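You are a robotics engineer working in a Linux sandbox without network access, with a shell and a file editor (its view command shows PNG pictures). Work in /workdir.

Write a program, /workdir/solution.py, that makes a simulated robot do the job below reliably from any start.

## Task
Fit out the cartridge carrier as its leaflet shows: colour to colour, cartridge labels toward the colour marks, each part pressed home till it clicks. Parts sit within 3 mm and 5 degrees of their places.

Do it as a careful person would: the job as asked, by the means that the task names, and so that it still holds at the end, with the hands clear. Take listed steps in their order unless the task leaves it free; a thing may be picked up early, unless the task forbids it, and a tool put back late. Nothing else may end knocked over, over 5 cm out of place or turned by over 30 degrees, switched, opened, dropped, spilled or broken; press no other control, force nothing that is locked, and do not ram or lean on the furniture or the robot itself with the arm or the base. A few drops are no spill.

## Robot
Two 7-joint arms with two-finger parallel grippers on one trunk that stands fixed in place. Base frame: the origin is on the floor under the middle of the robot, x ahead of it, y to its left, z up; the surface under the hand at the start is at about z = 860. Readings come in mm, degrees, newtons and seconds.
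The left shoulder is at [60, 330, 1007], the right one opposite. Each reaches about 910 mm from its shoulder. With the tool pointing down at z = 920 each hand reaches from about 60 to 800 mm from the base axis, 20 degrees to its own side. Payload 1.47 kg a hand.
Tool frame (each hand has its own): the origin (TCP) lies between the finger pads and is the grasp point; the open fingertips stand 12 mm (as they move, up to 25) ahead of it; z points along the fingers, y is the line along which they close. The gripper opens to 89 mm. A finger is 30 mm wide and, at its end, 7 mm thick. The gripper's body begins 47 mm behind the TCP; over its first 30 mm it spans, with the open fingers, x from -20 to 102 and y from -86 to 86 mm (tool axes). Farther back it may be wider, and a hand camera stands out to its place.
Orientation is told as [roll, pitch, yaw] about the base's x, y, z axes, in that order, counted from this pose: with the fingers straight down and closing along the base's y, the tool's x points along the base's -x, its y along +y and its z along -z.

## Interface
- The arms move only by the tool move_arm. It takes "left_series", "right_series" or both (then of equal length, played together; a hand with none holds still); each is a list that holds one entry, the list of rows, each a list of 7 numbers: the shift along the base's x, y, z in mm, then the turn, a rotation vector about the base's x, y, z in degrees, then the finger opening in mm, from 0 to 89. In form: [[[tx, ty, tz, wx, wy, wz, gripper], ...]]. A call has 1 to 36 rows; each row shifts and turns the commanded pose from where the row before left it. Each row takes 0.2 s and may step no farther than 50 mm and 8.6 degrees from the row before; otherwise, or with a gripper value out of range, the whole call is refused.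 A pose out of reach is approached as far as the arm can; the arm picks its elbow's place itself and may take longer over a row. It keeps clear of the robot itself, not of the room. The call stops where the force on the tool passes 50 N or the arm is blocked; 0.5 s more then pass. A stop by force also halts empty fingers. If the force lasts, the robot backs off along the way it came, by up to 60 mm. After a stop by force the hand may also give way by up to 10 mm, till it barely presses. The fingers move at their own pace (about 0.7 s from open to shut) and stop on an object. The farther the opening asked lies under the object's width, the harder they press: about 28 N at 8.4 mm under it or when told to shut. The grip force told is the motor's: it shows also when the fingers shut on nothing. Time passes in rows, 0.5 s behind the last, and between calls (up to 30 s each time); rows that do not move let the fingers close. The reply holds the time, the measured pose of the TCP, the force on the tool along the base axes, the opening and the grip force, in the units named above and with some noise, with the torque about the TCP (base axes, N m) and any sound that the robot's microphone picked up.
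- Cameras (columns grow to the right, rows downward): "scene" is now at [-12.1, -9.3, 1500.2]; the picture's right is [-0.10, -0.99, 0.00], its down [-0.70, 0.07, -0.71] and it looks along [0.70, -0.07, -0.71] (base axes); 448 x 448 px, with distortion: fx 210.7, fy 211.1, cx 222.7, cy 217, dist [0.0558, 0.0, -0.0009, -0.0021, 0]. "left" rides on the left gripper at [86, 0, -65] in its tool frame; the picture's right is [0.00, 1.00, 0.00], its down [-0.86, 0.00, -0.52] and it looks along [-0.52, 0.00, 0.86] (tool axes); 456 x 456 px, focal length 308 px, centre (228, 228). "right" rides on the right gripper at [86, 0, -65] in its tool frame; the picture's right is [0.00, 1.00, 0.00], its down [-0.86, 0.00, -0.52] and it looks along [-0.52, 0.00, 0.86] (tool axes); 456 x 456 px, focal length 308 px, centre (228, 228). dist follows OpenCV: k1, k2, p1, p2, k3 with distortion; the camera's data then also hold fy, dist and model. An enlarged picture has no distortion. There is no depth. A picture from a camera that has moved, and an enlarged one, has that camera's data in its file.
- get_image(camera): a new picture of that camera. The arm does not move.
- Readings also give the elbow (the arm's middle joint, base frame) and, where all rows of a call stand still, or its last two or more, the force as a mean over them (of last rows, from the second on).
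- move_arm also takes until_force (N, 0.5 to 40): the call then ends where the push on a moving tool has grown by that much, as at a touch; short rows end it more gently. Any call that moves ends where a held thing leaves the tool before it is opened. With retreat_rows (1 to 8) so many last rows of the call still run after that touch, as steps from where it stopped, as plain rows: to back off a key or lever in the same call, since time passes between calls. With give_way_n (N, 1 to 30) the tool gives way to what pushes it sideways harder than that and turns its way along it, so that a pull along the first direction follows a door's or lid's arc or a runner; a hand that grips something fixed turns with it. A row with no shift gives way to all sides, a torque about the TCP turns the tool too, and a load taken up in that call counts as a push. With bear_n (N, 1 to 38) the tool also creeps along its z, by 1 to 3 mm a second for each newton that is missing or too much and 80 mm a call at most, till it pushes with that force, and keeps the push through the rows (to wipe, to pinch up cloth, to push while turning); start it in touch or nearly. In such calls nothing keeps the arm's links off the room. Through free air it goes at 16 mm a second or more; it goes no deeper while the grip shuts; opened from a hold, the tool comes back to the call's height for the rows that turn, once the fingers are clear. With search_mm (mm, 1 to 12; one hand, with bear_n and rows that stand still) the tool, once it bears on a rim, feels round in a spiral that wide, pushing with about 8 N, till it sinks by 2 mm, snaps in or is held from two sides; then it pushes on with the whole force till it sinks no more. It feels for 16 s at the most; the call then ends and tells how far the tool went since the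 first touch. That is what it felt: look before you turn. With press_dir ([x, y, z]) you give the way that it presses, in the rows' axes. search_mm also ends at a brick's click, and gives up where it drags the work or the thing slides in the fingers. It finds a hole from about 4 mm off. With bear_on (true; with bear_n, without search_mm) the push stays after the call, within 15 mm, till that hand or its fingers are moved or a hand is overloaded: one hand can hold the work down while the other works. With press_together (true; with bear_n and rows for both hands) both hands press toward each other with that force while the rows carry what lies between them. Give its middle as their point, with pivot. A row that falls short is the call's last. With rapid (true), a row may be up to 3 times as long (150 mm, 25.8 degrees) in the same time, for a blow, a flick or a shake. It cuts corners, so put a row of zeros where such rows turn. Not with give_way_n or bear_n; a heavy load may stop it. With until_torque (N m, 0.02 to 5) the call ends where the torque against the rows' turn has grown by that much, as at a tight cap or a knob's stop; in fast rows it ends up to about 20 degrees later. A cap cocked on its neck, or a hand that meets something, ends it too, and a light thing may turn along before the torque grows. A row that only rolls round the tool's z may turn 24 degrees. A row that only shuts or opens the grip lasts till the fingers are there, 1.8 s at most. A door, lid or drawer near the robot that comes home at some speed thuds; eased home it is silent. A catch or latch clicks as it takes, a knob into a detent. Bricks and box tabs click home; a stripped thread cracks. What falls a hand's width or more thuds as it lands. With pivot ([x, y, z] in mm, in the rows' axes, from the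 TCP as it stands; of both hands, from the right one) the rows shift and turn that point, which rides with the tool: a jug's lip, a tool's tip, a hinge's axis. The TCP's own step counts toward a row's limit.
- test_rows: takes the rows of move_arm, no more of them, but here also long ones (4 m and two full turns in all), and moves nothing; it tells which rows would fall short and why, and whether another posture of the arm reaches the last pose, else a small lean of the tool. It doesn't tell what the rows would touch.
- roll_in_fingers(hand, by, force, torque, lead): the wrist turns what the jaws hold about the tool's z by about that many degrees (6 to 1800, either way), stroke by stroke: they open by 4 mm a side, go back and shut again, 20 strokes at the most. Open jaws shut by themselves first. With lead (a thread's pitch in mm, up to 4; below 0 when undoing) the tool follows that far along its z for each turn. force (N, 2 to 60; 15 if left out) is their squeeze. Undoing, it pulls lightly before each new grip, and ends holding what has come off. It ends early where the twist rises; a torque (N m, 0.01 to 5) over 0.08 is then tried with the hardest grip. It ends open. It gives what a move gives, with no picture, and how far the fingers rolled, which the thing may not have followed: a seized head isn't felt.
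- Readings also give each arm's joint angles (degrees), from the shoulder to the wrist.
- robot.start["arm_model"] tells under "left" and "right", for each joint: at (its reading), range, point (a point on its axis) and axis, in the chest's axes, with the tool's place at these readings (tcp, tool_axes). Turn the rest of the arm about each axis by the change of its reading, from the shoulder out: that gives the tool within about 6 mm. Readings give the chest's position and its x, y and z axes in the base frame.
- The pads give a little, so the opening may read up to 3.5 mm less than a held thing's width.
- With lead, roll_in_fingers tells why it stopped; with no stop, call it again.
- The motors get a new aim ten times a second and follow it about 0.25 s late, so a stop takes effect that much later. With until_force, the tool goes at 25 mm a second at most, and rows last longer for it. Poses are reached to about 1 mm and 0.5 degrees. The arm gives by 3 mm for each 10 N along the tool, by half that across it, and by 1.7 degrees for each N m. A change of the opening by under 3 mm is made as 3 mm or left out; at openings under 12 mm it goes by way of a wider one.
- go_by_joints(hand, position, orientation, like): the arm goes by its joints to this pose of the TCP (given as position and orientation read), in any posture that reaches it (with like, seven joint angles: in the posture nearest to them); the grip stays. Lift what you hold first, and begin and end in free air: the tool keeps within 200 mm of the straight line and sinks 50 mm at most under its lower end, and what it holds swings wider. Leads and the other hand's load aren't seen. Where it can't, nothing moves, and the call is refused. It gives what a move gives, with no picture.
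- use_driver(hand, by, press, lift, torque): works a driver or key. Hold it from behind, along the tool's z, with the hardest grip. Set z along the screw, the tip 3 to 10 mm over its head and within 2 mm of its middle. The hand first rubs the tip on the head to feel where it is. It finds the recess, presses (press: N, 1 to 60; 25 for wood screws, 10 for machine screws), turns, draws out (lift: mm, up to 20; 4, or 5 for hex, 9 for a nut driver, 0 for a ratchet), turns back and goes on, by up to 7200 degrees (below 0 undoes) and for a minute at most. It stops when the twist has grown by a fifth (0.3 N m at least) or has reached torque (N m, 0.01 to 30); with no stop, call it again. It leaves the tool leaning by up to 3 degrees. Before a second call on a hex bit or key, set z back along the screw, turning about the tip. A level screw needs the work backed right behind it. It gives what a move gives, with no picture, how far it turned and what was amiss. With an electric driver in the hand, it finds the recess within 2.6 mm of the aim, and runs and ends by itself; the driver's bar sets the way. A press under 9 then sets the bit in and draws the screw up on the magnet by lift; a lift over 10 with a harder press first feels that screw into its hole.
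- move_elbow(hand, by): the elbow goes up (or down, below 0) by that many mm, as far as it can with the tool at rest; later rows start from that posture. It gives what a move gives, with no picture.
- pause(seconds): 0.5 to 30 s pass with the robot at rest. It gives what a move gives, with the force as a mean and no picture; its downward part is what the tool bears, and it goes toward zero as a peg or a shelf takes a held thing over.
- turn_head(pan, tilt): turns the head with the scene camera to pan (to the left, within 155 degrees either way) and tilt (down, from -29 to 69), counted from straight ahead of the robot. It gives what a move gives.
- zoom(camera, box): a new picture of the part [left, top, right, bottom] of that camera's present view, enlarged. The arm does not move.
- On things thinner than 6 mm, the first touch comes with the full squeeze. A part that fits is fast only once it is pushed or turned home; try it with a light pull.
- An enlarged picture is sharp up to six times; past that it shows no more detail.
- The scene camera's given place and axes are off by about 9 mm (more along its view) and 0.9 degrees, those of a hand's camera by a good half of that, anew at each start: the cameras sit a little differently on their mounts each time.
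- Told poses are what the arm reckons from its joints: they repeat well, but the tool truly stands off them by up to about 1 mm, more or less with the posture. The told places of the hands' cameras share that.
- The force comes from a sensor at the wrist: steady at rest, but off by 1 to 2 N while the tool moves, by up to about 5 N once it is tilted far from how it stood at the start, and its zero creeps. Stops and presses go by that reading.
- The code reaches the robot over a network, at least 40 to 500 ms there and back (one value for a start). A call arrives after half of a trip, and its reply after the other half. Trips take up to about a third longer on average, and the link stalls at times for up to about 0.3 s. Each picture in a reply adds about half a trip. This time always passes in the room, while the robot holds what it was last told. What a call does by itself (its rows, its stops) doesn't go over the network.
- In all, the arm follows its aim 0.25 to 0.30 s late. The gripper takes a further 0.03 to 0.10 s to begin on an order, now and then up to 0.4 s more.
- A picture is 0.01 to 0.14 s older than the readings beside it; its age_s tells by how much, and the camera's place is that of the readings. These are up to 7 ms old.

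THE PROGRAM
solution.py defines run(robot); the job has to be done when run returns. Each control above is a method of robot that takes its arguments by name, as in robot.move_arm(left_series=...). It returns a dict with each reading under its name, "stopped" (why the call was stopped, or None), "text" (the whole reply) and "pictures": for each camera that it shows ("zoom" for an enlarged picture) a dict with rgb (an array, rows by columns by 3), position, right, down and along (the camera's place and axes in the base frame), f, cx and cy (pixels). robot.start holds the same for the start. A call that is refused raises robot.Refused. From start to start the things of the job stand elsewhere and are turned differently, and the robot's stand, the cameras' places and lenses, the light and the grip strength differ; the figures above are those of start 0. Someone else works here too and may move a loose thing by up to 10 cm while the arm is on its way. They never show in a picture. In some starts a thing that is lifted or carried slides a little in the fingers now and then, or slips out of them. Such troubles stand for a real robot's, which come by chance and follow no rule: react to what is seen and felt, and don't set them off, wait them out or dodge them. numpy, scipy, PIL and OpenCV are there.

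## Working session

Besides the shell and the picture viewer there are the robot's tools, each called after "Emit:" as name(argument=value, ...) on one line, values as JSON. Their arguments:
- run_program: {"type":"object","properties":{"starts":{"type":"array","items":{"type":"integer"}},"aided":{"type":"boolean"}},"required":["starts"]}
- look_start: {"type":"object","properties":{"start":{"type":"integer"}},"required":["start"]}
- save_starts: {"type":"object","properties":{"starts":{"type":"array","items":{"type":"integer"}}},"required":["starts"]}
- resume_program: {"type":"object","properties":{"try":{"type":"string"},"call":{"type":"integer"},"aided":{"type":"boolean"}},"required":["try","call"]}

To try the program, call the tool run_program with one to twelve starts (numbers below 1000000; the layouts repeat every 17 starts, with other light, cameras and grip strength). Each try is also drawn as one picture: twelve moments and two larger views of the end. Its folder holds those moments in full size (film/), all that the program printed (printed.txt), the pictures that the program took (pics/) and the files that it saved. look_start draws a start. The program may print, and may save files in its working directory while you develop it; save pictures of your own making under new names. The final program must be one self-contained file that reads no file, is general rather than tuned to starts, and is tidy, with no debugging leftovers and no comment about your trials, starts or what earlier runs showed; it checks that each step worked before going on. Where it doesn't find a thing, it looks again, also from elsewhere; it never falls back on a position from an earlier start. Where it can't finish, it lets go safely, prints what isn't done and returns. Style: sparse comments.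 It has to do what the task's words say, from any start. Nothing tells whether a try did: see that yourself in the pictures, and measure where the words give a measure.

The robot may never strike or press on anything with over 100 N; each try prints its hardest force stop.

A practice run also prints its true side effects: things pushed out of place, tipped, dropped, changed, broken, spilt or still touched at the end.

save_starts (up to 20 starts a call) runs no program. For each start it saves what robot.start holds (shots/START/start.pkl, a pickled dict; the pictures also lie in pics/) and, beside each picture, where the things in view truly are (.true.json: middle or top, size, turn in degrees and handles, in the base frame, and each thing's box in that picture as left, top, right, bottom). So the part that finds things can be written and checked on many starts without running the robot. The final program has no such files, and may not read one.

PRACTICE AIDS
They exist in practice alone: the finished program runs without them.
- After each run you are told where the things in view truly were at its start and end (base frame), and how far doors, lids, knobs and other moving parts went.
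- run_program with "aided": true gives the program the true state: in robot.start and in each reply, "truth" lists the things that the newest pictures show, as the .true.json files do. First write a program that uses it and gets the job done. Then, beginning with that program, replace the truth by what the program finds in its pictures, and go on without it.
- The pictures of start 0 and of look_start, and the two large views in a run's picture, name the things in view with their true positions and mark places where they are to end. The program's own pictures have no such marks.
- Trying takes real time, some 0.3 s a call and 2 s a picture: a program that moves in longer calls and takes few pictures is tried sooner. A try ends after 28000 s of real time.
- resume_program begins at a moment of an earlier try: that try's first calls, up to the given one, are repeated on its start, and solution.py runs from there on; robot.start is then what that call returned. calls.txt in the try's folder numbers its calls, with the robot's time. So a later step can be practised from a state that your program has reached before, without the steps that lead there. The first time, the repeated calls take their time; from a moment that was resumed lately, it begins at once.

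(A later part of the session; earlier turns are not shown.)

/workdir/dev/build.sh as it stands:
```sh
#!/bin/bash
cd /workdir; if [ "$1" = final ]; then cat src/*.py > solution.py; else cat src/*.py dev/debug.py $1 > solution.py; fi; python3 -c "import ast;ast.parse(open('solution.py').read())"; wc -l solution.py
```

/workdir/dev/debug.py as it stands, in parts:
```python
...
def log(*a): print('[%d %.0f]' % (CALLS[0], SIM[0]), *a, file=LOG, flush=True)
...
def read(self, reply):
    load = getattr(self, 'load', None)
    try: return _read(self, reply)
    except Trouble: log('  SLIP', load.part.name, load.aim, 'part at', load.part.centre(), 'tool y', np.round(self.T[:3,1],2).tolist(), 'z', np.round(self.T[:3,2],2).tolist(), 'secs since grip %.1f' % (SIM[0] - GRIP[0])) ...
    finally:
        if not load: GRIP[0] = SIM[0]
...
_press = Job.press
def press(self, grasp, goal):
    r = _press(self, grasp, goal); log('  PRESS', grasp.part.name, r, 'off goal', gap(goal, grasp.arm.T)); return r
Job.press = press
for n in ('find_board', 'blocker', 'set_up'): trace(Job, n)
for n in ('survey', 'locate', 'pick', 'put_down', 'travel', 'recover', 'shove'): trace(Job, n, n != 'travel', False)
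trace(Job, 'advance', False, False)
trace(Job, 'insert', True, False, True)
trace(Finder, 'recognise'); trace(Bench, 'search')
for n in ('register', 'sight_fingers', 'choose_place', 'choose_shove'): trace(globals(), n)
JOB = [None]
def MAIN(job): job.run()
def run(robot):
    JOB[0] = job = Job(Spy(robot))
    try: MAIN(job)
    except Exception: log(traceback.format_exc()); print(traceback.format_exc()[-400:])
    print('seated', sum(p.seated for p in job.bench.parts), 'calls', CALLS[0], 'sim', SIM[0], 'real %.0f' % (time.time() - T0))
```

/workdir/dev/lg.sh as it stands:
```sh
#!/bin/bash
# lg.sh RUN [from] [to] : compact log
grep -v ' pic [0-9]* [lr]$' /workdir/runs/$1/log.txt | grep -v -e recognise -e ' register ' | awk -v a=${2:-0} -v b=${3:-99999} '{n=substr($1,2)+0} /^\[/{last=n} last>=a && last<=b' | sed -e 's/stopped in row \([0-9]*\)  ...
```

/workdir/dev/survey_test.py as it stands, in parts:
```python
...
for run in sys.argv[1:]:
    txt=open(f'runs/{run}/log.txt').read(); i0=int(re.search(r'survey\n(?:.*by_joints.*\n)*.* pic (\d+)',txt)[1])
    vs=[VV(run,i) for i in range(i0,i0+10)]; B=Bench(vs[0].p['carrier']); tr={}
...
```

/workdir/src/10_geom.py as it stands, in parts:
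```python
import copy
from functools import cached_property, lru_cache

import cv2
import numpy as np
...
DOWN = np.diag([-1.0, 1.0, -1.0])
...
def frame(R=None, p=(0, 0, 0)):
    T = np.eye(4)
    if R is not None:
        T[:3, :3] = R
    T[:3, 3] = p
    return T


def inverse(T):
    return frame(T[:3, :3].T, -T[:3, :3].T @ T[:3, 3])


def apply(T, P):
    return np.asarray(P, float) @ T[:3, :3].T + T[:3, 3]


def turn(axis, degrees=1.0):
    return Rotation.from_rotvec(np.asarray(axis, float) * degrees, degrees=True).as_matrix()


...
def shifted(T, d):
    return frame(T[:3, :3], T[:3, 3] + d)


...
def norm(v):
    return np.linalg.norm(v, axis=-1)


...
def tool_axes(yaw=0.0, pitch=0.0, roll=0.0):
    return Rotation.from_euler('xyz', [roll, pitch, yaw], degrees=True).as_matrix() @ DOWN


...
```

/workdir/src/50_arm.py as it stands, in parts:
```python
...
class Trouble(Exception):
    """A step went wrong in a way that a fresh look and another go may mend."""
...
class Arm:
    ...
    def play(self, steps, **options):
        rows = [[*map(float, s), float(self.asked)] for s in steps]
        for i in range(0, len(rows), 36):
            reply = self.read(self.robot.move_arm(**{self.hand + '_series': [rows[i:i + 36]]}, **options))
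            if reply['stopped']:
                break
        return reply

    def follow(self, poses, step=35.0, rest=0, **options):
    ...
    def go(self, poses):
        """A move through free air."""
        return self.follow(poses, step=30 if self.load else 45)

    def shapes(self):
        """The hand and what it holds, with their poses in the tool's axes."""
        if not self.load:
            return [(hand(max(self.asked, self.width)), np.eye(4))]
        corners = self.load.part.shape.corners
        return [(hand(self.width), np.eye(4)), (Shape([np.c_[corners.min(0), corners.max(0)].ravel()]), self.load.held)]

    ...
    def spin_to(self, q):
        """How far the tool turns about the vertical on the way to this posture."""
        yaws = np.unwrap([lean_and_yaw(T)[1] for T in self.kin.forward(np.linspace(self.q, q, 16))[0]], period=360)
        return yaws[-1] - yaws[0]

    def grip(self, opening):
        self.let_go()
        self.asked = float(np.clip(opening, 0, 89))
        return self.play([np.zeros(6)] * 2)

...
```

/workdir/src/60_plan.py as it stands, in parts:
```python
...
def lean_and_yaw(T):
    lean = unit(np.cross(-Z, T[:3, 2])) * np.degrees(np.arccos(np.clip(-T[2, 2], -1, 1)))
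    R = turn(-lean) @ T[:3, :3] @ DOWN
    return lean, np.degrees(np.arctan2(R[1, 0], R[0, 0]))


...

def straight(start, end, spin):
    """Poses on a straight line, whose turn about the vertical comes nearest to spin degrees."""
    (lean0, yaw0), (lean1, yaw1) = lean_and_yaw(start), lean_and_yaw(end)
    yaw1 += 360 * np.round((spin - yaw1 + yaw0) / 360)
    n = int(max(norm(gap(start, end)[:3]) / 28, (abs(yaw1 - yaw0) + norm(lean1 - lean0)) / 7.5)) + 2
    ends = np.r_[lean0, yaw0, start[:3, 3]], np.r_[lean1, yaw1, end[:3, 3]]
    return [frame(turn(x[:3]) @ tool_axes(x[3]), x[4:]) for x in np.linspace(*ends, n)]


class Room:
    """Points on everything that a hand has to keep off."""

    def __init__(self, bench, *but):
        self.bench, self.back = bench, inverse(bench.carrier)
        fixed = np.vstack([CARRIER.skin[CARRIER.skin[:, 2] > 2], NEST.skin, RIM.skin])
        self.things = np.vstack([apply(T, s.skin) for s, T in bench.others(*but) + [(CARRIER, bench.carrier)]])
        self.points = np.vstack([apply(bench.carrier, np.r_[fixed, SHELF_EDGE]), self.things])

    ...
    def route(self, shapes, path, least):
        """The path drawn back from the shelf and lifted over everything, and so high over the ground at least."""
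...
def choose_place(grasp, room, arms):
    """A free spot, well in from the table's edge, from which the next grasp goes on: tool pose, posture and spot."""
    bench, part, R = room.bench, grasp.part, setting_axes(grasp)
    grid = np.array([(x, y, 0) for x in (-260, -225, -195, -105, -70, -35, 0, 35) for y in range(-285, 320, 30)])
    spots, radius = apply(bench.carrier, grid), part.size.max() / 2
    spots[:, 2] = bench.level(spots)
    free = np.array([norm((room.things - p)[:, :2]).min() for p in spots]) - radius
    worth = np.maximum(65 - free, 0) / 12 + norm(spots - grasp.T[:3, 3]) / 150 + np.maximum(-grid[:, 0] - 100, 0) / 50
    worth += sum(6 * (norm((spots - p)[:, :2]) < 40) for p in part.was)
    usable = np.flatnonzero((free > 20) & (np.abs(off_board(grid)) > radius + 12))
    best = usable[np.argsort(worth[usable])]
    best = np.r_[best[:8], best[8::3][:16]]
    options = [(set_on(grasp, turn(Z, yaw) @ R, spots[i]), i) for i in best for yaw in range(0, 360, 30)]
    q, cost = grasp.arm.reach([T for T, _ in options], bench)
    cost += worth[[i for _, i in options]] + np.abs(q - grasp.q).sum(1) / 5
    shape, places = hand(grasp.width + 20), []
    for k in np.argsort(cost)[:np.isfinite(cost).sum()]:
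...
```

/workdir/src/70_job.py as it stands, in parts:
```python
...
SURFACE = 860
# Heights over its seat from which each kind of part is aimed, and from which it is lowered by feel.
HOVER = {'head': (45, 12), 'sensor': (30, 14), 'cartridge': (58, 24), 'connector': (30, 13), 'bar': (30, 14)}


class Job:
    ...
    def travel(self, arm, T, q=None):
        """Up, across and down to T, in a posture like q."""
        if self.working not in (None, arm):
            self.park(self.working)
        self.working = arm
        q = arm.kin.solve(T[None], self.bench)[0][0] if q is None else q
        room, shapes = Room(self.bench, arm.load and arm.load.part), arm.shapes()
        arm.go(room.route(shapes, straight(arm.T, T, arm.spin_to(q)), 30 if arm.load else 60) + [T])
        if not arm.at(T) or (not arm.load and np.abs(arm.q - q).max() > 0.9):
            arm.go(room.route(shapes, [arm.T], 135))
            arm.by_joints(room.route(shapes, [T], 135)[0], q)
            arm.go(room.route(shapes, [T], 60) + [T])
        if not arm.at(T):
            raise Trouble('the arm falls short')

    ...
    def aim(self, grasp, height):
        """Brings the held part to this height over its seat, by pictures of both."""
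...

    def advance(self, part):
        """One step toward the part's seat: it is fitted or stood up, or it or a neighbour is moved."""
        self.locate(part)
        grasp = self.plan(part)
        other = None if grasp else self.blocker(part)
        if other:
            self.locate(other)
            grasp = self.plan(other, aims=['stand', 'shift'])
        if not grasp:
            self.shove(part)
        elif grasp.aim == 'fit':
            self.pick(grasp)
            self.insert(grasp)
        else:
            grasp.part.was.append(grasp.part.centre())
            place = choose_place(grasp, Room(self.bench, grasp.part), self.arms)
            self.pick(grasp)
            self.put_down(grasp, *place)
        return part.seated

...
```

```bash
cd /workdir; grep -H SLIP runs/*/log.txt | sed -e 's#runs/##' -e 's#/log.txt##' | cut -c1-170; for r in runs/01[456]*; do echo -n "$(basename $r):$(grep -c '\] pick' $r/log.txt) "; done
```

```text
014_start4:[104 257]   SLIP orange sensor stand part at [ 465.3 -259.5  911. ] tool y [0.56, 0.81, -0.16] z [-0.77, 0.44, -0.46] secs since grip 8.1
014_start6:[104 260]   SLIP orange sensor fit part at [ 561.6 -171.5  942.5] tool y [-0.98, -0.18, 0.0] z [-0.0, 0.01, -1.0] secs since grip 4.1
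014_start6:[630 1454]   SLIP yellow connector stand part at [ 552.3 -302.3  912.1] tool y [-0.88, 0.1, 0.46] z [-0.39, -0.68, -0.62] secs since grip 8.2
015_start1:[85 274]   SLIP orange sensor stand part at [ 558.1 -234.8  908.9] tool y [0.5, -0.81, 0.31] z [-0.2, -0.46, -0.87] secs since grip 7.7
015_start9:[102 287]   SLIP orange sensor stand part at [ 534.1 -320.4  911.3] tool y [-0.87, 0.5, 0.0] z [-0.45, -0.78, -0.42] secs since grip 16.5
016_start6:[63 195]   SLIP amber head fit part at [ 580.  -122.6  963.7] tool y [0.42, -0.91, 0.01] z [0.0, -0.01, -1.0] secs since grip 3.6
014_start0:31 014_start1:0 014_start10:10 014_start13:0 014_start14:0 014_start2:0 014_start4:25 014_start5:10 014_start6:30 014_start8:16 015_start1:4 015_start11:5 015_start12:5 015_start13:3 015_start14:5 015_start15:4 015_start2:4 015_start3:3 015_start5:5 015_start7:5 015_start8:5 015_start9:3 016_start11:5 016_start4:5 016_start6:4 
```

```bash
cd /workdir; python3 - <<'E'
import re
def sub(f, a, b):
    s = open(f).read(); assert s.count(a) == 1, (f, a, s.count(a)); open(f, 'w').write(s.replace(a, b))
f='src/70_job.py'
sub(f, """# Heights over its seat from which each kind of part is aimed, and from which it is lowered by feel.
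HOVER = {'head': (45, 12), 'sensor': (30, 14), 'cartridge': (58, 24), 'connector': (30, 13), 'bar': (30, 14)}
""", """# Heights over its seat from which each kind of part is aimed, from which it is lowered by feel, and where it has entered.
HEIGHTS = {'head': (45, 12, 4.5), 'sensor': (30, 14, 6), 'cartridge': (58, 24, 14), 'connector': (30, 13, 5.5),
           'bar': (30, 14, 6.5)}
""")
s=open(f).read()
i=s.index("    def press(self, grasp, goal):"); j=s.index("    def advance(self, part):")
s=s[:i]+'''    def press(self, grasp, goal):
        """Lowers the part by feel and presses it till it clicks."""
        arm, entered = grasp.arm, goal[2, 3] + HEIGHTS[grasp.part.kind][2]
        arm.follow([shifted(goal, -2 * Z)], step=2.5, until_force=3)
        if arm.T[2, 3] > entered:
            arm.bear(8, 6, give_way_n=2)
        if arm.T[2, 3] > entered:
            arm.bear(11, 3, search_mm=4)
        if arm.T[2, 3] < entered:
            arm.bear(23, 14, give_way_n=2)
        if arm.T[2, 3] < entered and not arm.clicked:
            arm.bear(28, 14, give_way_n=2)

    def insert(self, grasp):
        arm, part, bench = grasp.arm, grasp.part, self.bench
        high, low, _ = HEIGHTS[part.kind]
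        for _ in range(3):
            self.travel(arm, shifted(bench.carrier @ part.seat @ inverse(grasp.held), high * Z))
            goal = self.aim(grasp, low)
            arm.clicked, free = False, arm.weigh()
            self.press(grasp, goal)
            if not arm.clicked:
                # A light pull: the carrier comes along with a part that is fast.
                arm.follow([shifted(arm.T, 5 * Z)], step=1.5)
                if arm.weigh() < free - 0.9 or arm.clicked:
                    self.press(grasp, goal)
                    arm.clicked |= arm.T[2, 3] < goal[2, 3] + 2
            part.seated = arm.clicked
            if part.seated:
                arm.grip(grasp.width + 4)
            arm.follow([shifted(arm.T, (goal[2, 3] + high - arm.T[2, 3]) * Z)], step=15)
            if part.seated:
                return
        raise Trouble('it does not go home')

'''+s[j:]
open(f,'w').write(s)
sub(f, """        arm.go(room.route(shapes, straight(arm.T, T, arm.spin_to(q)), 30 if arm.load else 60) + [T])
""", """        via = detour(self.bench.carrier, arm.T[:3, 3], T[:3, 3]) if arm.load else ()
        arm.go(room.route(shapes, straight(arm.T, T, arm.spin_to(q), via), 30 if arm.load else 60) + [T])
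""")
f='src/50_arm.py'
sub(f, """    def shapes(self):
""", """    def bear(self, force, rows, **options):
        \"\"\"Presses straight down with this force, then eases off.\"\"\"
        self.play([np.zeros(6)] * rows, bear_n=force, press_dir=[0, 0, -1], **options)
        self.play([np.r_[-Z, 0, 0, 0]] * 4, until_force=1)

    def weigh(self):
        \"\"\"The upward force on the tool at rest.\"\"\"
        return self.read(self.robot.pause(seconds=0.5))[self.hand + '_ft_force'][2]

    def shapes(self):
""")
f='src/60_plan.py'
s=open(f).read()
i=s.index("def straight("); j=s.index("class Room:")
s=s[:i]+'''def detour(carrier, start, end):
    """Corners that take a load round the carrier rather than across it."""
    a, b = apply(inverse(carrier), [start, end])
    corners = [(x, y, a[2]) for x in (-85, 85) for y in (-140, 140, a[1], b[1])]

    def cost(via):
        P = np.array([a, *via, b])[:, :2]
        over = (np.abs(np.linspace(P[:-1], P[1:], 30)) < [80, 135]).all(2).mean(0)
        return (norm(P[1:] - P[:-1]) * (1 + 5 * over) + 25).sum()

    return [apply(carrier, p) for p in min((via for n in range(4) for via in permutations(corners, n)), key=cost)]


def straight(start, end, spin, via=()):
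    """Poses on straight lines by way of these points, whose turn about the vertical comes nearest to spin degrees."""
    (lean0, yaw0), (lean1, yaw1) = lean_and_yaw(start), lean_and_yaw(end)
    yaw1 += 360 * np.round((spin - yaw1 + yaw0) / 360)
    P = np.array([start[:3, 3], *via, end[:3, 3]])
    along = np.r_[0, np.cumsum(norm(P[1:] - P[:-1]) + 0.001)]
    n = int(max(along[-1] / 28, (abs(yaw1 - yaw0) + norm(lean1 - lean0)) / 7.5)) + 2
    points = np.column_stack([np.interp(np.linspace(0, along[-1], n), along, c) for c in P.T])
    turns = np.linspace([*lean0, yaw0], [*lean1, yaw1], n)
    return [frame(turn(x[:3]) @ tool_axes(x[3]), p) for x, p in zip(turns, points)]


'''+s[j:]
open(f,'w').write(s)
sub(f, """    worth += sum(6""", """    worth += np.maximum(np.abs(grid[:, 1]) - 190, 0) / 50
    worth += sum(6""")
sub('src/10_geom.py', "from functools import cached_property, lru_cache\n", "from functools import cached_property, lru_cache\nfrom itertools import permutations\n")
sub('dev/debug.py', "log('  PRESS', grasp.part.name, r, 'off goal'", "log('  PRESS', grasp.part.name, grasp.arm.clicked, 'off goal'")
E
cat >> dev/debug.py <<'E'
_weigh = Arm.weigh
def weigh(self):
    r = _weigh(self); log('   weigh', r); return r
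Arm.weigh = weigh
E
dev/build.sh; cat > /tmp/t.py <<'E'
C=frame(None,[571,-65,866])
for a,b in (([500,-300,900],[566,-50,950]),([700,200,900],[480,-200,900]),([720,-100,900],[566,-50,950]),([450,0,900],[566,-50,950]),([566,-50,950],[566,-50,950]),([600,200,900],[566,-140,950])):
    t=time.time(); print(np.round(detour(C,np.array(a,float),np.array(b,float))).tolist(), '%.2f'%(time.time()-t))
print(len(straight(frame(DOWN,[0,0,0]),frame(DOWN,[0,0,0]),0)))
E
sed -i '1i import time' /tmp/t.py; dev/t.sh /tmp/t.py
```

```text
1725 solution.py
[[486.0, -205.0, 900.0], [486.0, -50.0, 900.0]] 0.09
[[486.0, 75.0, 900.0]] 0.08
[[656.0, -50.0, 900.0]] 0.08
[] 0.08
[] 0.08
[[486.0, 75.0, 900.0], [486.0, -140.0, 900.0]] 0.08
2
```

Emit:
run_program(starts=[1,2,3,5,7,8,9], aided=true)

```text
start 1: the program ran to its end; ended at 2328 s after 831 calls; force stops 0; side effects: none; picture: runs/017_start1/film.png
truly, at the start (base frame, mm): print head middle [606.0, -273.0, 874.0], turned 112.0 degrees; strip sensor middle [568.0, -208.0, 874.0], turned 164.0 degrees; black cartridge middle [589.0, 142.0, 879.0], turned -39.0 degrees; grey cartridge middle [468.0, -2.0, 875.0], turned 152.0 degrees; blue cartridge middle [469.0, 171.0, 875.0], turned 157.0 degrees; pink cartridge middle [518.0, 168.0, 875.0], turned -8.0 degrees; yellow cartridge middle [503.0, -84.0, 875.0], turned 169.0 degrees; black tube connector middle [499.0, -211.0, 872.0], turned -106.0 degrees; grey tube connector middle [546.0, 91.0, 872.0], turned 8.0 degrees; blue tube connector middle [502.0, -174.0, 872.0], turned -52.0 degrees; pink tube connector middle [665.0, -166.0, 874.0], turned 179.0 degrees; yellow tube connector middle [632.0, -147.0, 872.0], turned 25.0 degrees; clamp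 bar middle [644.0, -11.0, 872.0], turned 89.0 degrees; green job board middle [546.0, -50.0, 867.0], turned -90.0 degrees; carrier body middle [571.0, -65.0, 903.0], turned -90.0 degrees; teal t-shirt middle [558.0, 380.0, 882.0], its own corners (two of the hem, then the upper outer ends) [[507.0, 357.0, 863.0], [562.0, 386.0, 862.0], [590.0, 318.0, 861.0], [514.0, 495.0, 861.0]], the middle of its top edge [603.0, 415.0, 862.0], 22% lying open
truly, at the end (base frame, mm): strip sensor middle [566.0, -141.0, 882.0], turned -90.0 degrees; black cartridge middle [566.0, -7.0, 913.0], turned -90.0 degrees; grey cartridge middle [566.0, -32.0, 913.0], turned -90.0 degrees; blue cartridge middle [566.0, -53.0, 913.0], turned -90.0 degrees; pink cartridge middle [566.0, -74.0, 913.0], turned -90.0 degrees; yellow cartridge middle [566.0, -95.0, 913.0], turned -90.0 degrees; black tube connector middle [579.0, -7.0, 943.0], turned 85.0 degrees; grey tube connector middle [579.0, -32.0, 943.0], turned 99.0 degrees; blue tube connector middle [579.0, -53.0, 943.0], turned -146.0 degrees; pink tube connector middle [579.0, -74.0, 943.0], turned 27.0 degrees; yellow tube connector middle [579.0, -95.0, 943.0], turned -33.0 degrees; clamp bar middle [644.0, -11.0, 872.0], turned 89.0 degrees; teal t-shirt middle [558.0, 380.0, 882.0], its own corners (two of the hem, then the upper outer ends) [[507.0, 357.0, 863.0], [562.0, 386.0, 862.0], [590.0, 318.0, 861.0], [514.0, 495.0, 861.0]], the middle of its top edge [603.0, 415.0, 862.0], 22% lying open; folded teal t-shirt middle [561.0, -494.0, 891.0], turned -89.0 degrees; folded teal t-shirt middle [571.0, -490.0, 870.0], turned -91.0 degrees
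Not fitted: white bar (something is in the way of the fingers).
seated 12 calls 831 sim 2328.1 real 1719

start 2: the program ran to its end; ended at 1665 s after 712 calls; force stops 0; side effects: none; picture: runs/017_start2/film.png
truly, at the start (base frame, mm): print head middle [482.0, -209.0, 874.0], turned 153.0 degrees; strip sensor middle [636.0, -97.0, 874.0], turned 156.0 degrees; black cartridge middle [638.0, 130.0, 879.0], turned -67.0 degrees; grey cartridge middle [457.0, 94.0, 875.0], turned -154.0 degrees; blue cartridge middle [510.0, 214.0, 875.0], turned 80.0 degrees; pink cartridge middle [601.0, 210.0, 892.0], turned -95.0 degrees; yellow cartridge middle [653.0, 33.0, 892.0], turned 171.0 degrees; black tube connector middle [615.0, -233.0, 872.0], turned -19.0 degrees; grey tube connector middle [586.0, -312.0, 872.0], turned 15.0 degrees; blue tube connector middle [417.0, -332.0, 871.0], turned -161.0 degrees; pink tube connector middle [504.0, -151.0, 872.0], turned -108.0 degrees; yellow tube connector middle [473.0, -153.0, 872.0], turned -79.0 degrees; clamp bar middle [468.0, -50.0, 872.0], turned -90.0 degrees; green job board middle [546.0, -50.0, 867.0], turned -90.0 degrees; carrier body middle [571.0, -65.0, 903.0], turned -90.0 degrees; teal t-shirt middle [558.0, 380.0, 882.0], its own corners (two of the hem, then the upper outer ends) [[507.0, 357.0, 863.0], [562.0, 386.0, 862.0], [590.0, 318.0, 861.0], [514.0, 495.0, 861.0]], the middle of its top edge [603.0, 415.0, 862.0], 22% lying open
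truly, at the end (base frame, mm): print head middle [566.0, -49.0, 878.0], turned 90.0 degrees; strip sensor middle [566.0, -141.0, 882.0], turned 90.0 degrees; black cartridge middle [566.0, -7.0, 913.0], turned -90.0 degrees; grey cartridge middle [566.0, -32.0, 913.0], turned -90.0 degrees; blue cartridge middle [566.0, -53.0, 913.0], turned -90.0 degrees; pink cartridge middle [566.0, -74.0, 913.0], turned -90.0 degrees; yellow cartridge middle [566.0, -95.0, 913.0], turned -90.0 degrees; black tube connector middle [579.0, -7.0, 943.0], turned 15.0 degrees; pink tube connector middle [579.0, -74.0, 943.0], turned -38.0 degrees; yellow tube connector middle [579.0, -95.0, 943.0], turned -105.0 degrees; clamp bar middle [554.0, -49.0, 937.0], turned 90.0 degrees; teal t-shirt middle [558.0, 380.0, 882.0], its own corners (two of the hem, then the upper outer ends) [[507.0, 357.0, 863.0], [562.0, 386.0, 862.0], [590.0, 318.0, 861.0], [514.0, 495.0, 861.0]], the middle of its top edge [603.0, 415.0, 862.0], 22% lying open; folded teal t-shirt middle [561.0, -494.0, 891.0], turned -89.0 degrees; folded teal t-shirt middle [571.0, -490.0, 870.0], turned -91.0 degrees
Every part clicked home.
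seated 13 calls 712 sim 1664.5 real 1415

start 3: the program ran to its end; ended at 1863 s after 759 calls; force stops 0; side effects: none; picture: runs/017_start3/film.png
truly, at the start (base frame, mm): print head middle [700.0, -281.0, 874.0], turned -94.0 degrees; strip sensor middle [685.0, -232.0, 874.0], turned -102.0 degrees; black cartridge middle [533.0, 73.0, 879.0], turned 121.0 degrees; grey cartridge middle [633.0, 183.0, 875.0], turned -56.0 degrees; blue cartridge middle [552.0, 172.0, 875.0], turned -150.0 degrees; pink cartridge middle [706.0, 77.0, 892.0], turned 4.0 degrees; yellow cartridge middle [651.0, 40.0, 892.0], turned -90.0 degrees; black tube connector middle [600.0, 11.0, 872.0], turned 156.0 degrees; grey tube connector middle [658.0, -384.0, 872.0], turned 122.0 degrees; blue tube connector middle [551.0, -349.0, 872.0], turned -133.0 degrees; pink tube connector middle [738.0, -213.0, 866.0], turned 6.0 degrees; yellow tube connector middle [555.0, -311.0, 872.0], turned 75.0 degrees; clamp bar middle [490.0, -152.0, 872.0], turned 85.0 degrees; carrier body middle [621.0, -115.0, 903.0], turned -90.0 degrees; green job board middle [596.0, -100.0, 867.0], turned -90.0 degrees; teal t-shirt middle [608.0, 330.0, 882.0], its own corners (two of the hem, then the upper outer ends) [[557.0, 307.0, 863.0], [612.0, 336.0, 862.0], [640.0, 268.0, 861.0], [564.0, 445.0, 861.0]], the middle of its top edge [653.0, 365.0, 862.0], 22% lying open
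truly, at the end (base frame, mm): strip sensor middle [617.0, -191.0, 882.0], turned 90.0 degrees; black cartridge middle [617.0, -57.0, 913.0], turned -90.0 degrees; grey cartridge middle [617.0, -82.0, 913.0], turned -90.0 degrees; blue cartridge middle [617.0, -103.0, 913.0], turned -90.0 degrees; pink cartridge middle [617.0, -124.0, 913.0], turned -90.0 degrees; yellow cartridge middle [617.0, -145.0, 913.0], turned -90.0 degrees; black tube connector middle [630.0, -57.0, 944.0], turned 0.0 degrees; pink tube connector middle [630.0, -124.0, 943.0], turned 167.0 degrees; clamp bar middle [605.0, -99.0, 937.0], turned -90.0 degrees; teal t-shirt middle [608.0, 330.0, 882.0], its own corners (two of the hem, then the upper outer ends) [[557.0, 307.0, 863.0], [612.0, 336.0, 862.0], [640.0, 268.0, 861.0], [564.0, 445.0, 861.0]], the middle of its top edge [653.0, 365.0, 862.0], 22% lying open; folded teal t-shirt middle [611.0, -544.0, 891.0], turned -89.0 degrees; folded teal t-shirt middle [621.0, -540.0, 870.0], turned -91.0 degrees
Every part clicked home.
seated 13 calls 759 sim 1863.2 real 1483

start 5: the program ran to its end; ended at 2860 s after 1000 calls; force stops 0; side effects: none; picture: runs/017_start5/film.png
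truly, at the start (base frame, mm): print head middle [587.0, -258.0, 874.0], turned 49.0 degrees; strip sensor middle [687.0, -197.0, 868.0], turned 173.0 degrees; black cartridge middle [689.0, 112.0, 886.0], turned 179.0 degrees; grey cartridge middle [619.0, 112.0, 875.0], turned -116.0 degrees; blue cartridge middle [456.0, 150.0, 875.0], turned -64.0 degrees; pink cartridge middle [504.0, 21.0, 875.0], turned -161.0 degrees; yellow cartridge middle [492.0, -162.0, 875.0], turned 161.0 degrees; black tube connector middle [450.0, -337.0, 872.0], turned -79.0 degrees; grey tube connector middle [559.0, -308.0, 872.0], turned 147.0 degrees; blue tube connector middle [458.0, -19.0, 872.0], turned 80.0 degrees; pink tube connector middle [456.0, -83.0, 872.0], turned -27.0 degrees; yellow tube connector middle [511.0, -238.0, 872.0], turned 23.0 degrees; clamp bar middle [405.0, -257.0, 866.0], turned 96.0 degrees; green job board middle [546.0, -50.0, 867.0], turned -90.0 degrees; carrier body middle [571.0, -65.0, 903.0], turned -90.0 degrees; folded teal t-shirt middle [561.0, -494.0, 891.0], turned -89.0 degrees
truly, at the end (base frame, mm): strip sensor middle [566.0, -141.0, 882.0], turned -90.0 degrees; black cartridge middle [566.0, -7.0, 913.0], turned -90.0 degrees; grey cartridge middle [566.0, -32.0, 913.0], turned -90.0 degrees; blue cartridge middle [566.0, -53.0, 913.0], turned -90.0 degrees; pink cartridge middle [566.0, -74.0, 913.0], turned -90.0 degrees; yellow cartridge middle [566.0, -95.0, 913.0], turned -90.0 degrees; black tube connector middle [579.0, -7.0, 943.0], turned -13.0 degrees; grey tube connector middle [579.0, -32.0, 943.0], turned -132.0 degrees; yellow tube connector middle [579.0, -95.0, 943.0], turned -20.0 degrees; clamp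 bar middle [554.0, -49.0, 937.0], turned -90.0 degrees; teal t-shirt middle [558.0, 380.0, 882.0], its own corners (two of the hem, then the upper outer ends) [[507.0, 357.0, 863.0], [562.0, 386.0, 862.0], [590.0, 318.0, 861.0], [514.0, 495.0, 861.0]], the middle of its top edge [603.0, 415.0, 862.0], 22% lying open; folded teal t-shirt middle [561.0, -494.0, 891.0], turned -89.0 degrees; folded teal t-shirt middle [571.0, -490.0, 870.0], turned -91.0 degrees
Every part clicked home.
seated 13 calls 1000 sim 2860.3 real 2183

start 7: the program ran to its end; ended at 1940 s after 813 calls; force stops 0; side effects: none; picture: runs/017_start7/film.png
truly, at the start (base frame, mm): print head middle [470.0, -223.0, 874.0], turned 112.0 degrees; strip sensor middle [536.0, -305.0, 874.0], turned -167.0 degrees; black cartridge middle [636.0, 95.0, 879.0], turned 171.0 degrees; grey cartridge middle [513.0, 140.0, 875.0], turned -36.0 degrees; blue cartridge middle [696.0, 154.0, 872.0], turned 16.0 degrees; pink cartridge middle [461.0, 29.0, 875.0], turned 160.0 degrees; yellow cartridge middle [630.0, 6.0, 875.0], turned 102.0 degrees; black tube connector middle [459.0, -373.0, 872.0], turned -153.0 degrees; grey tube connector middle [690.0, -254.0, 866.0], turned 81.0 degrees; blue tube connector middle [626.0, -300.0, 872.0], turned -13.0 degrees; pink tube connector middle [500.0, -122.0, 872.0], turned 72.0 degrees; yellow tube connector middle [633.0, -153.0, 872.0], turned 149.0 degrees; clamp bar middle [468.0, -100.0, 872.0], turned -90.0 degrees; green job board middle [546.0, -100.0, 867.0], turned -90.0 degrees; carrier body middle [571.0, -115.0, 903.0], turned -90.0 degrees; teal t-shirt middle [558.0, 330.0, 882.0], its own corners (two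 of the hem, then the upper outer ends) [[507.0, 307.0, 863.0], [562.0, 336.0, 862.0], [590.0, 268.0, 861.0], [514.0, 445.0, 861.0]], the middle of its top edge [603.0, 365.0, 862.0], 22% lying open
truly, at the end (base frame, mm): strip sensor middle [566.0, -192.0, 882.0], turned 90.0 degrees; black cartridge middle [566.0, -58.0, 913.0], turned -90.0 degrees; grey cartridge middle [566.0, -83.0, 913.0], turned -90.0 degrees; blue cartridge middle [566.0, -104.0, 913.0], turned -90.0 degrees; pink cartridge middle [566.0, -125.0, 913.0], turned -90.0 degrees; yellow cartridge middle [566.0, -146.0, 913.0], turned -91.0 degrees; pink tube connector middle [579.0, -125.0, 943.0], turned 58.0 degrees; clamp bar middle [554.0, -100.0, 937.0], turned 89.0 degrees; teal t-shirt middle [558.0, 330.0, 882.0], its own corners (two of the hem, then the upper outer ends) [[507.0, 307.0, 863.0], [562.0, 336.0, 862.0], [590.0, 268.0, 861.0], [514.0, 445.0, 861.0]], the middle of its top edge [603.0, 365.0, 862.0], 22% lying open; folded teal t-shirt middle [561.0, -545.0, 891.0], turned -89.0 degrees; folded teal t-shirt middle [571.0, -541.0, 870.0], turned -91.0 degrees
Every part clicked home.
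seated 13 calls 813 sim 1939.7 real 1544

start 8: the program ran to its end; ended at 2086 s after 733 calls; force stops 0; side effects: none; picture: runs/017_start8/film.png
truly, at the start (base frame, mm): print head middle [475.0, -288.0, 874.0], turned 56.0 degrees; strip sensor middle [690.0, -193.0, 868.0], turned 125.0 degrees; black cartridge middle [449.0, 97.0, 879.0], turned 14.0 degrees; grey cartridge middle [694.0, -74.0, 872.0], turned 1.0 degrees; blue cartridge middle [637.0, 150.0, 875.0], turned 95.0 degrees; pink cartridge middle [634.0, 14.0, 875.0], turned -6.0 degrees; yellow cartridge middle [534.0, 138.0, 875.0], turned -71.0 degrees; black tube connector middle [374.0, -37.0, 866.0], turned 69.0 degrees; grey tube connector middle [521.0, -344.0, 872.0], turned 165.0 degrees; blue tube connector middle [470.0, -202.0, 872.0], turned 117.0 degrees; pink tube connector middle [417.0, -193.0, 871.0], turned -180.0 degrees; yellow tube connector middle [569.0, -332.0, 872.0], turned 28.0 degrees; clamp bar middle [445.0, -91.0, 872.0], turned -83.0 degrees; carrier body middle [571.0, -65.0, 903.0], turned -90.0 degrees; green job board middle [546.0, -50.0, 867.0], turned -90.0 degrees; cartridge carrier leaflet middle [830.0, 175.0, 1082.0], turned -90.0 degrees
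truly, at the end (base frame, mm): strip sensor middle [566.0, -142.0, 882.0], turned 90.0 degrees; black cartridge middle [566.0, -8.0, 913.0], turned -90.0 degrees; grey cartridge middle [566.0, -33.0, 913.0], turned -90.0 degrees; blue cartridge middle [566.0, -54.0, 913.0], turned -90.0 degrees; pink cartridge middle [566.0, -75.0, 913.0], turned -90.0 degrees; yellow cartridge middle [566.0, -96.0, 913.0], turned -90.0 degrees; black tube connector middle [579.0, -8.0, 943.0], turned 18.0 degrees; clamp bar middle [554.0, -50.0, 937.0], turned 90.0 degrees; teal t-shirt middle [558.0, 380.0, 882.0], its own corners (two of the hem, then the upper outer ends) [[507.0, 357.0, 863.0], [562.0, 386.0, 862.0], [590.0, 318.0, 861.0], [514.0, 495.0, 861.0]], the middle of its top edge [603.0, 415.0, 862.0], 22% lying open; folded teal t-shirt middle [561.0, -494.0, 891.0], turned -89.0 degrees; folded teal t-shirt middle [571.0, -490.0, 870.0], turned -91.0 degrees
Every part clicked home.
seated 13 calls 733 sim 2085.5 real 1593

start 9: the program ran to its end; ended at 2630 s after 1117 calls; force stops 0; side effects: none; picture: runs/017_start9/film.png
truly, at the start (base frame, mm): print head middle [549.0, -299.0, 874.0], turned 2.0 degrees; strip sensor middle [491.0, -148.0, 874.0], turned -111.0 degrees; black cartridge middle [635.0, 4.0, 879.0], turned -5.0 degrees; grey cartridge middle [460.0, 179.0, 875.0], turned 168.0 degrees; blue cartridge middle [536.0, 189.0, 875.0], turned 3.0 degrees; pink cartridge middle [612.0, 170.0, 875.0], turned 176.0 degrees; yellow cartridge middle [614.0, 101.0, 875.0], turned 77.0 degrees; black tube connector middle [645.0, -121.0, 872.0], turned -9.0 degrees; grey tube connector middle [437.0, -203.0, 872.0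], turned 155.0 degrees; blue tube connector middle [554.0, -220.0, 872.0], turned 84.0 degrees; pink tube connector middle [653.0, -202.0, 872.0], turned -116.0 degrees; yellow tube connector middle [404.0, -87.0, 866.0], turned -25.0 degrees; clamp bar middle [450.0, -19.0, 872.0], turned -103.0 degrees; carrier body middle [571.0, -65.0, 903.0], turned -90.0 degrees; green job board middle [546.0, -50.0, 867.0], turned -90.0 degrees
truly, at the end (base frame, mm): strip sensor middle [567.0, -141.0, 882.0], turned -90.0 degrees; black cartridge middle [567.0, -7.0, 913.0], turned -90.0 degrees; grey cartridge middle [567.0, -32.0, 913.0], turned -90.0 degrees; blue cartridge middle [567.0, -53.0, 913.0], turned -90.0 degrees; pink cartridge middle [567.0, -74.0, 913.0], turned -90.0 degrees; yellow cartridge middle [567.0, -95.0, 913.0], turned -90.0 degrees; clamp bar middle [533.0, -259.0, 873.0], turned 164.0 degrees; teal t-shirt middle [558.0, 380.0, 882.0], its own corners (two of the hem, then the upper outer ends) [[507.0, 357.0, 863.0], [562.0, 386.0, 862.0], [590.0, 318.0, 861.0], [514.0, 495.0, 861.0]], the middle of its top edge [603.0, 415.0, 862.0], 22% lying open; folded teal t-shirt middle [561.0, -494.0, 891.0], turned -89.0 degrees; folded teal t-shirt middle [571.0, -490.0, 870.0], turned -91.0 degrees
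Not fitted: white bar (it does not go home).
seated 12 calls 1117 sim 2630.4 real 2018
```

```bash
cd /workdir; for s in 1 2 3 5 7 8 9; do echo == $s; grep -E "TROUBLE|SLIP|REFUSED|Trace|shove|blocker" runs/017_start$s/log.txt | sed -e 's/tool y.*secs/secs/' | cut -c1-120 | awk '{k=$0; sub(/^\[[0-9 ]*\]/,"",k); if(k==p){c++} else {if(c)print "   x"c; c=0; print}; p=k} END{if(c)print "   x"c}'; done; grep -h PRESS runs/017*/log.txt | awk '{print $5,$6}' | sort | uniq -c
```

```text
== 1
[443 1302] TROUBLE in pick the grip missed
[679 1882] TROUBLE in pick something is in the way of the fingers
   x2
[715 1985] TROUBLE in pick the grip missed
[726 2018] TROUBLE in pick something is in the way of the fingers
   x3
[773 2155] TROUBLE in pick the grip missed
[784 2187] TROUBLE in pick something is in the way of the fingers
   x4
== 2
[263 670] TROUBLE in pick it is not where it was
[483 1155]   blocker blue connector -> None
[483 1155] shove blue connector
[483 1155]   choose_shove blue connector -> (right, T[ 447.5 -331.6  897.4] z[0.0, 0.0, -1.0], [ 0.1 -0.3 -0.1  2.3 -0. 
[493 1188]   blocker blue connector -> None
[493 1188] shove blue connector
[493 1188]   choose_shove blue connector -> (right, T[ 376.3 -332.1  887.1] z[0.0, 0.0, -1.0], [ 0.1 -0.5 -0.1  2.5 -0.1
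[503 1220]   blocker blue connector -> None
[503 1220] shove blue connector
[503 1220]   choose_shove blue connector -> (right, T[ 376.3 -332.   887.3] z[0.0, 0.0, -1.0], [ 0.1 -0.5 -0.1  2.5 -0.1
== 3
== 5
[56 213] TROUBLE in pick it is not where it was
[183 566] TROUBLE in locate it is not to be found
   x1
[542 1573] TROUBLE in pick the grip missed
[834 2282]   blocker white bar -> None
[834 2282] shove white bar
[834 2282]   choose_shove white bar -> (left, T[ 373.1 -237.   885.3] z[0.0, 0.0, -1.0], [ 1.   0.7  0.1  1.1 -0.1  1.4 
[845 2338]   blocker white bar -> None
[845 2338] shove white bar
[845 2338] TROUBLE in choose_shove there is no way to take it
[850 2360]   blocker white bar -> None
[850 2360] shove white bar
[850 2360]   choose_shove white bar -> (left, T[ 384.3 -242.   893.2] z[0.24, 0.0, -0.97], [ 1.1  0.6  0.1  1.3 -0.3  1.
[868 2428] TROUBLE in pick the grip missed
   x1
[889 2478]   blocker white bar -> None
[889 2478] shove white bar
[889 2478]   choose_shove white bar -> (left, T[ 386.5 -266.2  893.1] z[0.24, 0.0, -0.97], [ 1.1  0.7  0.1  1.1 -0.3  1.
[907 2559] TROUBLE in pick the grip missed
[914 2573]   blocker white bar -> None
[914 2573] shove white bar
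[914 2573] TROUBLE in choose_shove there is no way to take it
[919 2596]   blocker white bar -> None
[919 2596] shove white bar
[919 2596]   choose_shove white bar -> (left, T[ 383.9 -241.5  893. ] z[0.24, 0.0, -0.97], [ 1.1  0.6  0.1  1.3 -0.3  1.
[933 2656]   blocker white bar -> None
[933 2656] shove white bar
[933 2656]   choose_shove white bar -> (left, T[ 405.6 -157.2  892. ] z[0.24, 0.0, -0.97], [ 0.9  0.3  0.2  1.7 -0.3  1.
[944 2708]   blocker white bar -> None
[944 2708] shove white bar
[944 2708]   choose_shove white bar -> (left, T[ 405.5 -180.6  892.3] z[0.24, 0.0, -0.97], [ 0.9  0.4  0.2  1.6 -0.3  1.
== 7
[320 821]   SLIP pink cartridge stand part at [466.5 110.2 920.3] secs since grip 8.4
[320 821] TROUBLE in travel it slipped out of the fingers
[591 1433] TROUBLE in pick it is not where it was
[716 1728]   SLIP yellow connector fit part at [ 539.1 -286.6  921.4] secs since grip 2.9
[716 1728] TROUBLE in travel it slipped out of the fingers
== 8
[571 1641]   blocker pink connector -> None
[571 1641] shove pink connector
[571 1641]   choose_shove pink connector -> (right, T[ 446.8 -193.1  895.9] z[0.0, 0.0, -1.0], [ 0.3 -0.2  0.   2.2  0. 
[581 1682]   blocker pink connector -> None
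[581 1682] shove pink connector
[581 1682]   choose_shove pink connector -> (left, T[ 410.2 -162.6  892.9] z[0.0, 0.0, -1.0], [ 0.8  0.5  0.2  1.4 -0.1 
== 9
[543 1358] TROUBLE in pick it is not where it was
[663 1622]   blocker pink connector -> None
[663 1622] shove pink connector
[663 1622]   choose_shove pink connector -> (right, T[ 671.7 -212.7  896.7] z[0.0, 0.0, -1.0], [ 0.2  0.5 -0.   1.3  0. 
[801 1909]   SLIP white bar fit part at [498.6 -31.3 979.2] secs since grip 5.6
[801 1909] TROUBLE in travel it slipped out of the fingers
[1109 2612] TROUBLE in insert it does not go home
      5 bar False
      5 bar True
     35 cartridge True
     35 connector True
      7 head True
      7 sensor True
```

```bash
cd /workdir; W=190 dev/lg.sh 017_start1 660 720 | head -30; echo; W=190 dev/lg.sh 017_start9 780 900 | head -60
```

```text
[660 1834] move r {} [579.1 -98.1 987.5] F [-0.3 0.2 0.4] w 13.3 g 28.1 | 
[661 1836] move r uf6 [579.8 -97.9 971.1] F [-0.2 0.3 0.5] w 13.3 g 27.8 | 
[662 1837] weigh 0.3
[663 1840] move r uf3 [580. -97.3 965.3] F [0.2 0.5 1.2] w 13.3 g 28.2 | TOUCH
[664 1842] move r {'bear_n': 8, 'press_dir': [0, 0, -1], 'give_way_n': 2} [579.9 -97.3 964.1] F [-1.1 -0.3 7. ] w 13.3 g 27.8 | 
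[665 1843] move r uf1 [579.7 -97.4 963.5] F [-0.3 0. 0.1] w 13.3 g 27.5 | TOUCH
[666 1847] move r {'bear_n': 23, 'press_dir': [0, 0, -1], 'give_way_n': 2} [579.4 -97.2 957.6] F [-1.1 -0.7 22. ] w 12.9 g 27.6 | heard: snap
[667 1848] move r uf1 [579.2 -97.4 958. ] F [-1.1 -0.6 1.8] w 12.9 g 28.0 | TOUCH
[667 1848] PRESS yellow connector True off goal [-0.1 0.4 -0.1 0.5 -1.1 -0.1]
[668 1850] move r {} [580. -97.5 957. ] F [-0.1 0.3 0.5] w 17.0 g 0.0 | 
[669 1852] move r {} [580.1 -97.4 988.4] F [0.1 0.2 0.4] w 17.0 g 0.0 | 
[669 1852] locate white bar
[674 1868] inspect white bar True pic 142 [643.8 -9.9 872.3] [0.0, 0.0, 1.0] true-est [ 0.2 -1.1 -0.3] tilt 0/0
[674 1868] pick <fit white bar right w14 o28 at [643.7 -16.4 898.3] lean 0 yaw -91>
[679 1882] move r uf6 [644.2 -16.7 904.6] F [0.2 0.2 0.8] w 27.8 g 0.3 | TOUCH
[679 1882] TROUBLE in pick something is in the way of the fingers
[679 1882] recover
[680 1884] locate white bar
[685 1901] inspect white bar True pic 145 [643.8 -9.9 872.3] [0.0, 0.0, 1.0] true-est [ 0.2 -1.1 -0.3] tilt 0/0
[685 1901] pick <fit white bar right w14 o28 at [643.6 -16.4 898.3] lean 0 yaw -91>
[690 1915] TROUBLE in pick something is in the way of the fingers
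[690 1915] recover
[691 1916] locate white bar
[696 1933] inspect white bar True pic 148 [643.9 -9.9 872.3] [0.0, 0.0, 1.0] true-est [ 0.1 -1.1 -0.3] tilt 0/0
[696 1933] pick <fit white bar right w14 o28 at [643.7 -16.4 898.3] lean 0 yaw -91>
[701 1947] TROUBLE in pick something is in the way of the fingers
[701 1947] recover
[702 1949] locate white bar
[707 1966] inspect white bar True pic 151 [643.9 -9.8 872.3] [0.0, 0.0, 1.0] true-est [ 0.1 -1.2 -0.3] tilt 0/0
[707 1966] pick <fit white bar right w14 o28 at [643.7 -16.3 898.3] lean 0 yaw -91>

[780 1862] move r {'bear_n': 8, 'press_dir': [0, 0, -1], 'give_way_n': 2} [580. -96.8 964.1] F [-1. 0. 7.9] w 12.8 g 28.0 | 
[781 1864] move r uf1 [580. -97. 962.9] F [1. 0. 1.5] w 12.8 g 28.0 | TOUCH
[782 1871] move r {'bear_n': 11, 'press_dir': [0, 0, -1], 'search_mm': 4} [578.9 -96.2 958.5] F [ 0.3 -0.6 2.2] w 12.8 g 27.9 | the right tool went since the first touch: [-1.0, 0.7, -4.4] h
[783 1872] move r uf1 [578.9 -96.2 958.5] F [ 1.2 -0.3 1.4] w 12.8 g 27.9 | TOUCH
[784 1876] move r {'bear_n': 23, 'press_dir': [0, 0, -1], 'give_way_n': 2} [578.8 -96.8 957.8] F [ 0.1 -1.1 22.9] w 12.8 g 28.3 | 
[785 1877] move r uf1 [578.6 -97.1 958.1] F [ 0.4 -0.9 2.1] w 12.8 g 27.4 | TOUCH
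[785 1877] PRESS yellow connector True off goal [-1. 0.8 0.8 0.2 -2.1 -0.1]
[786 1878] move r {} [579.6 -96.7 957. ] F [1. 0.2 0.9] w 17.2 g 0.0 | 
[787 1879] move r {} [579. -96.9 988. ] F [1.1 0.2 0.8] w 17.2 g 0.0 | 
[787 1879] locate white bar
[792 1891] inspect white bar True pic 170 [449.8 -18.3 872.7] [0.0, -0.0, 1.0] true-est [ 0.2 -0.7 -0.7] tilt 0/0
[792 1891] pick <fit white bar right w14 o28 at [448.4 -24.7 898.8] lean 0 yaw -103>
[800 1904] insert <fit white bar right w14 o28 at [448.4 -24.7 898.8] lean 0 yaw -103>
[801 1909] move r {} [ 492.1 -32.3 1005.3] F [1.2 0.2 1.2] w 0.0 g 22.5 | stopped in row 13 (right hand): the held thing left the tool
[801 1909] SLIP white bar fit part at [498.6 -31.3 979.2] tool y [0.14, -0.99, -0.0] z [0.0, 0.0, -1.0] secs since grip 5.6
[801 1909] TROUBLE in travel it slipped out of the fingers
[801 1909] recover
[802 1910] locate white bar
[807 1919] search white bar -> 0.76
[811 1930] inspect white bar True pic 175 [485.4 18.2 873.7] [-0.7, 0.7, -0.0] true-est [ 0.6 -0.2 -0.7] tilt 90/90
[811 1930] choose_place -> (T[536. 159.9 893.3] z[-0.0, -0.0, -1.0], [ 0.8 0.9 0.1 0.7 -0.1 1.5 0. ], [536. 159.9 866.7])
[811 1930] pick <shift white bar right w12 o26 at [485.4 18.2 893.3] lean 0 yaw -134>
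[819 1949] put_down <shift white bar right w12 o26 at [485.4 18.2 893.3] lean 0 yaw -134> T[536. 159.9 893.3] z[-0.0, -0.0, -1.0] [ 0.8 0.9 0.1 0.7 -0.1 1.5 0. ] [536. 159.9 866.7]
[821 1952] held pic 177 0.76 [0.6 0. 0.6] [0.1 0.1 0.1] true-est [ 0.7 -0. -0.9] tilt 90/90
[823 1957] move r uf3 [536. 159.8 893.6] F [ 0.6 -0.4 2.2] w 12.1 g 28.6 | TOUCH
[825 1960] locate white bar
[831 1978] inspect white bar True pic 179 [536.4 159. 873.7] [-0.7, 0.7, -0.0] true-est [ 0.6 1. -0.7] tilt 90/90
[831 1978] choose_place -> (T[570.9 129.8 893.3] z[-0.0, -0.0, -1.0], [ 0.4 0.3 -0. 1.7 0. 1.2 0.7], [570.9 129.8 866.7])
[831 1978] pick <shift white bar left w12 o26 at [536.4 159. 893.3] lean 0 yaw -134>
[839 1994] put_down <shift white bar left w12 o26 at [536.4 159. 893.3] lean 0 yaw -134> T[570.9 129.8 893.3] z[-0.0, -0.0, -1.0] [ 0.4 0.3 -0. 1.7 0. 1.2 0.7] [570.9 129.8 866.7]
[841 1996] held pic 181 0.80 [-0.1 0.1 -0.1] [-0.2 0.2 0.2] true-est [ 0.6 1.7 -0.7] tilt 89/91
[843 2002] move l uf3 [571.2 129.1 893.8] F [0.2 1.2 0.8] w 12.1 g 28.2 | TOUCH
[845 2005] locate white bar
[850 2014] inspect white bar True pic 183 [571.1 129.1 873.7] [-0.3, 1.0, 0.0] true-est [-0.1 0.9 -0.7] tilt 90/90
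[850 2014] choose_place -> (T[310.7 40.5 887.3] z[-0.0, 0.0, -1.0], [ 0.6 -0.3 0.2 2.3 0.1 1.1 0.6], [310.7 40.5 860.7])
[850 2014] pick <shift white bar left w12 o26 at [571.1 129.1 893.3] lean 0 yaw -164>
[858 2031] put_down <shift white bar left w12 o26 at [571.1 129.1 893.3] lean 0 yaw -164> T[310.7 40.5 887.3] z[-0.0, 0.0, -1.0] [ 0.6 -0.3 0.2 2.3 0.1 1.1 0.6] [310.7 40.5 860.7]
[860 2035] held pic 185 0.70 [-0. 0.1 -0. ] [-0. -1.1 0.4] true-est [ 0.5 1. -0.2] tilt 90/90
[862 2040] move l uf3 [311.1 40. 888.1] F [-0.6 1. 1. ] w 12.1 g 28.3 | TOUCH
[864 2043] locate white bar
[869 2052] inspect white bar True pic 187 [310.6 39.6 867.7] [0.3, 1.0, 0.0] true-est [ 0.4 1.4 -0.7] tilt 90/90
[869 2052] choose_place -> (T[310.5 -19.5 887.3] z[-0.0, 0.0, -1.0], [ 0.7 -0.1 0.2 2.2 0. 1.1 0.1], [310.5 -19.5 860.7])
[869 2052] pick <shift white bar left w12 o26 at [310.6 39.6 887.3] lean 0 yaw 165>
[877 2070] put_down <shift white bar left w12 o26 at [310.6 39.6 887.3] lean 0 yaw 165> T[310.5 -19.5 887.3] z[-0.0, 0.0, -1.0] [ 0.7 -0.1 0.2 2.2 0. 1.1 0.1] [310.5 -19.5 860.7]
[879 2073] held pic 189 0.69 [0.1 0. 0.1] [-0. 0.3 -0. ] true-est [ 0.4 1.1 -0.6] tilt 90/90
[881 2078] move l uf3 [310.5 -19.1 886.9] F [0.3 1.1 0.2] w 12.1 g 28.2 | TOUCH
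[883 2081] locate white bar
[888 2090] inspect white bar True pic 191 [310.2 -20.6 867.7] [0.7, 0.7, 0.0] true-est [ 0.8 1.6 -0.7] tilt 90/90
[888 2090] choose_place -> (T[310.4 -79.5 887.3] z[-0.0, 0.0, -1.0], [ 0.8 0. 0.3 2. -0. 1.1 0.3], [310.4 -79.5 860.7])
[888 2090] pick <shift white bar left w12 o26 at [310.2 -20.6 887.3] lean 0 yaw 135>
[896 2107] put_down <shift white bar left w12 o26 at [310.2 -20.6 887.3] lean 0 yaw 135> T[310.4 -79.5 887.3] z[-0.0, 0.0, -1.0] [ 0.8 0. 0.3 2. -0. 1.1 0.3] [310.4 -79.5 860.7]
[898 2110] held pic 193 0.72 [-0.4 0.1 -0.4] [ 0.1 0.2 -0.1] true-est [ 1.1 1.4 -0.4] tilt 90/90
[900 2114] move l uf3 [311.8 -80.8 886.8] F [0.5 1.3 0. ] w 12.1 g 27.9 | TOUCH
```

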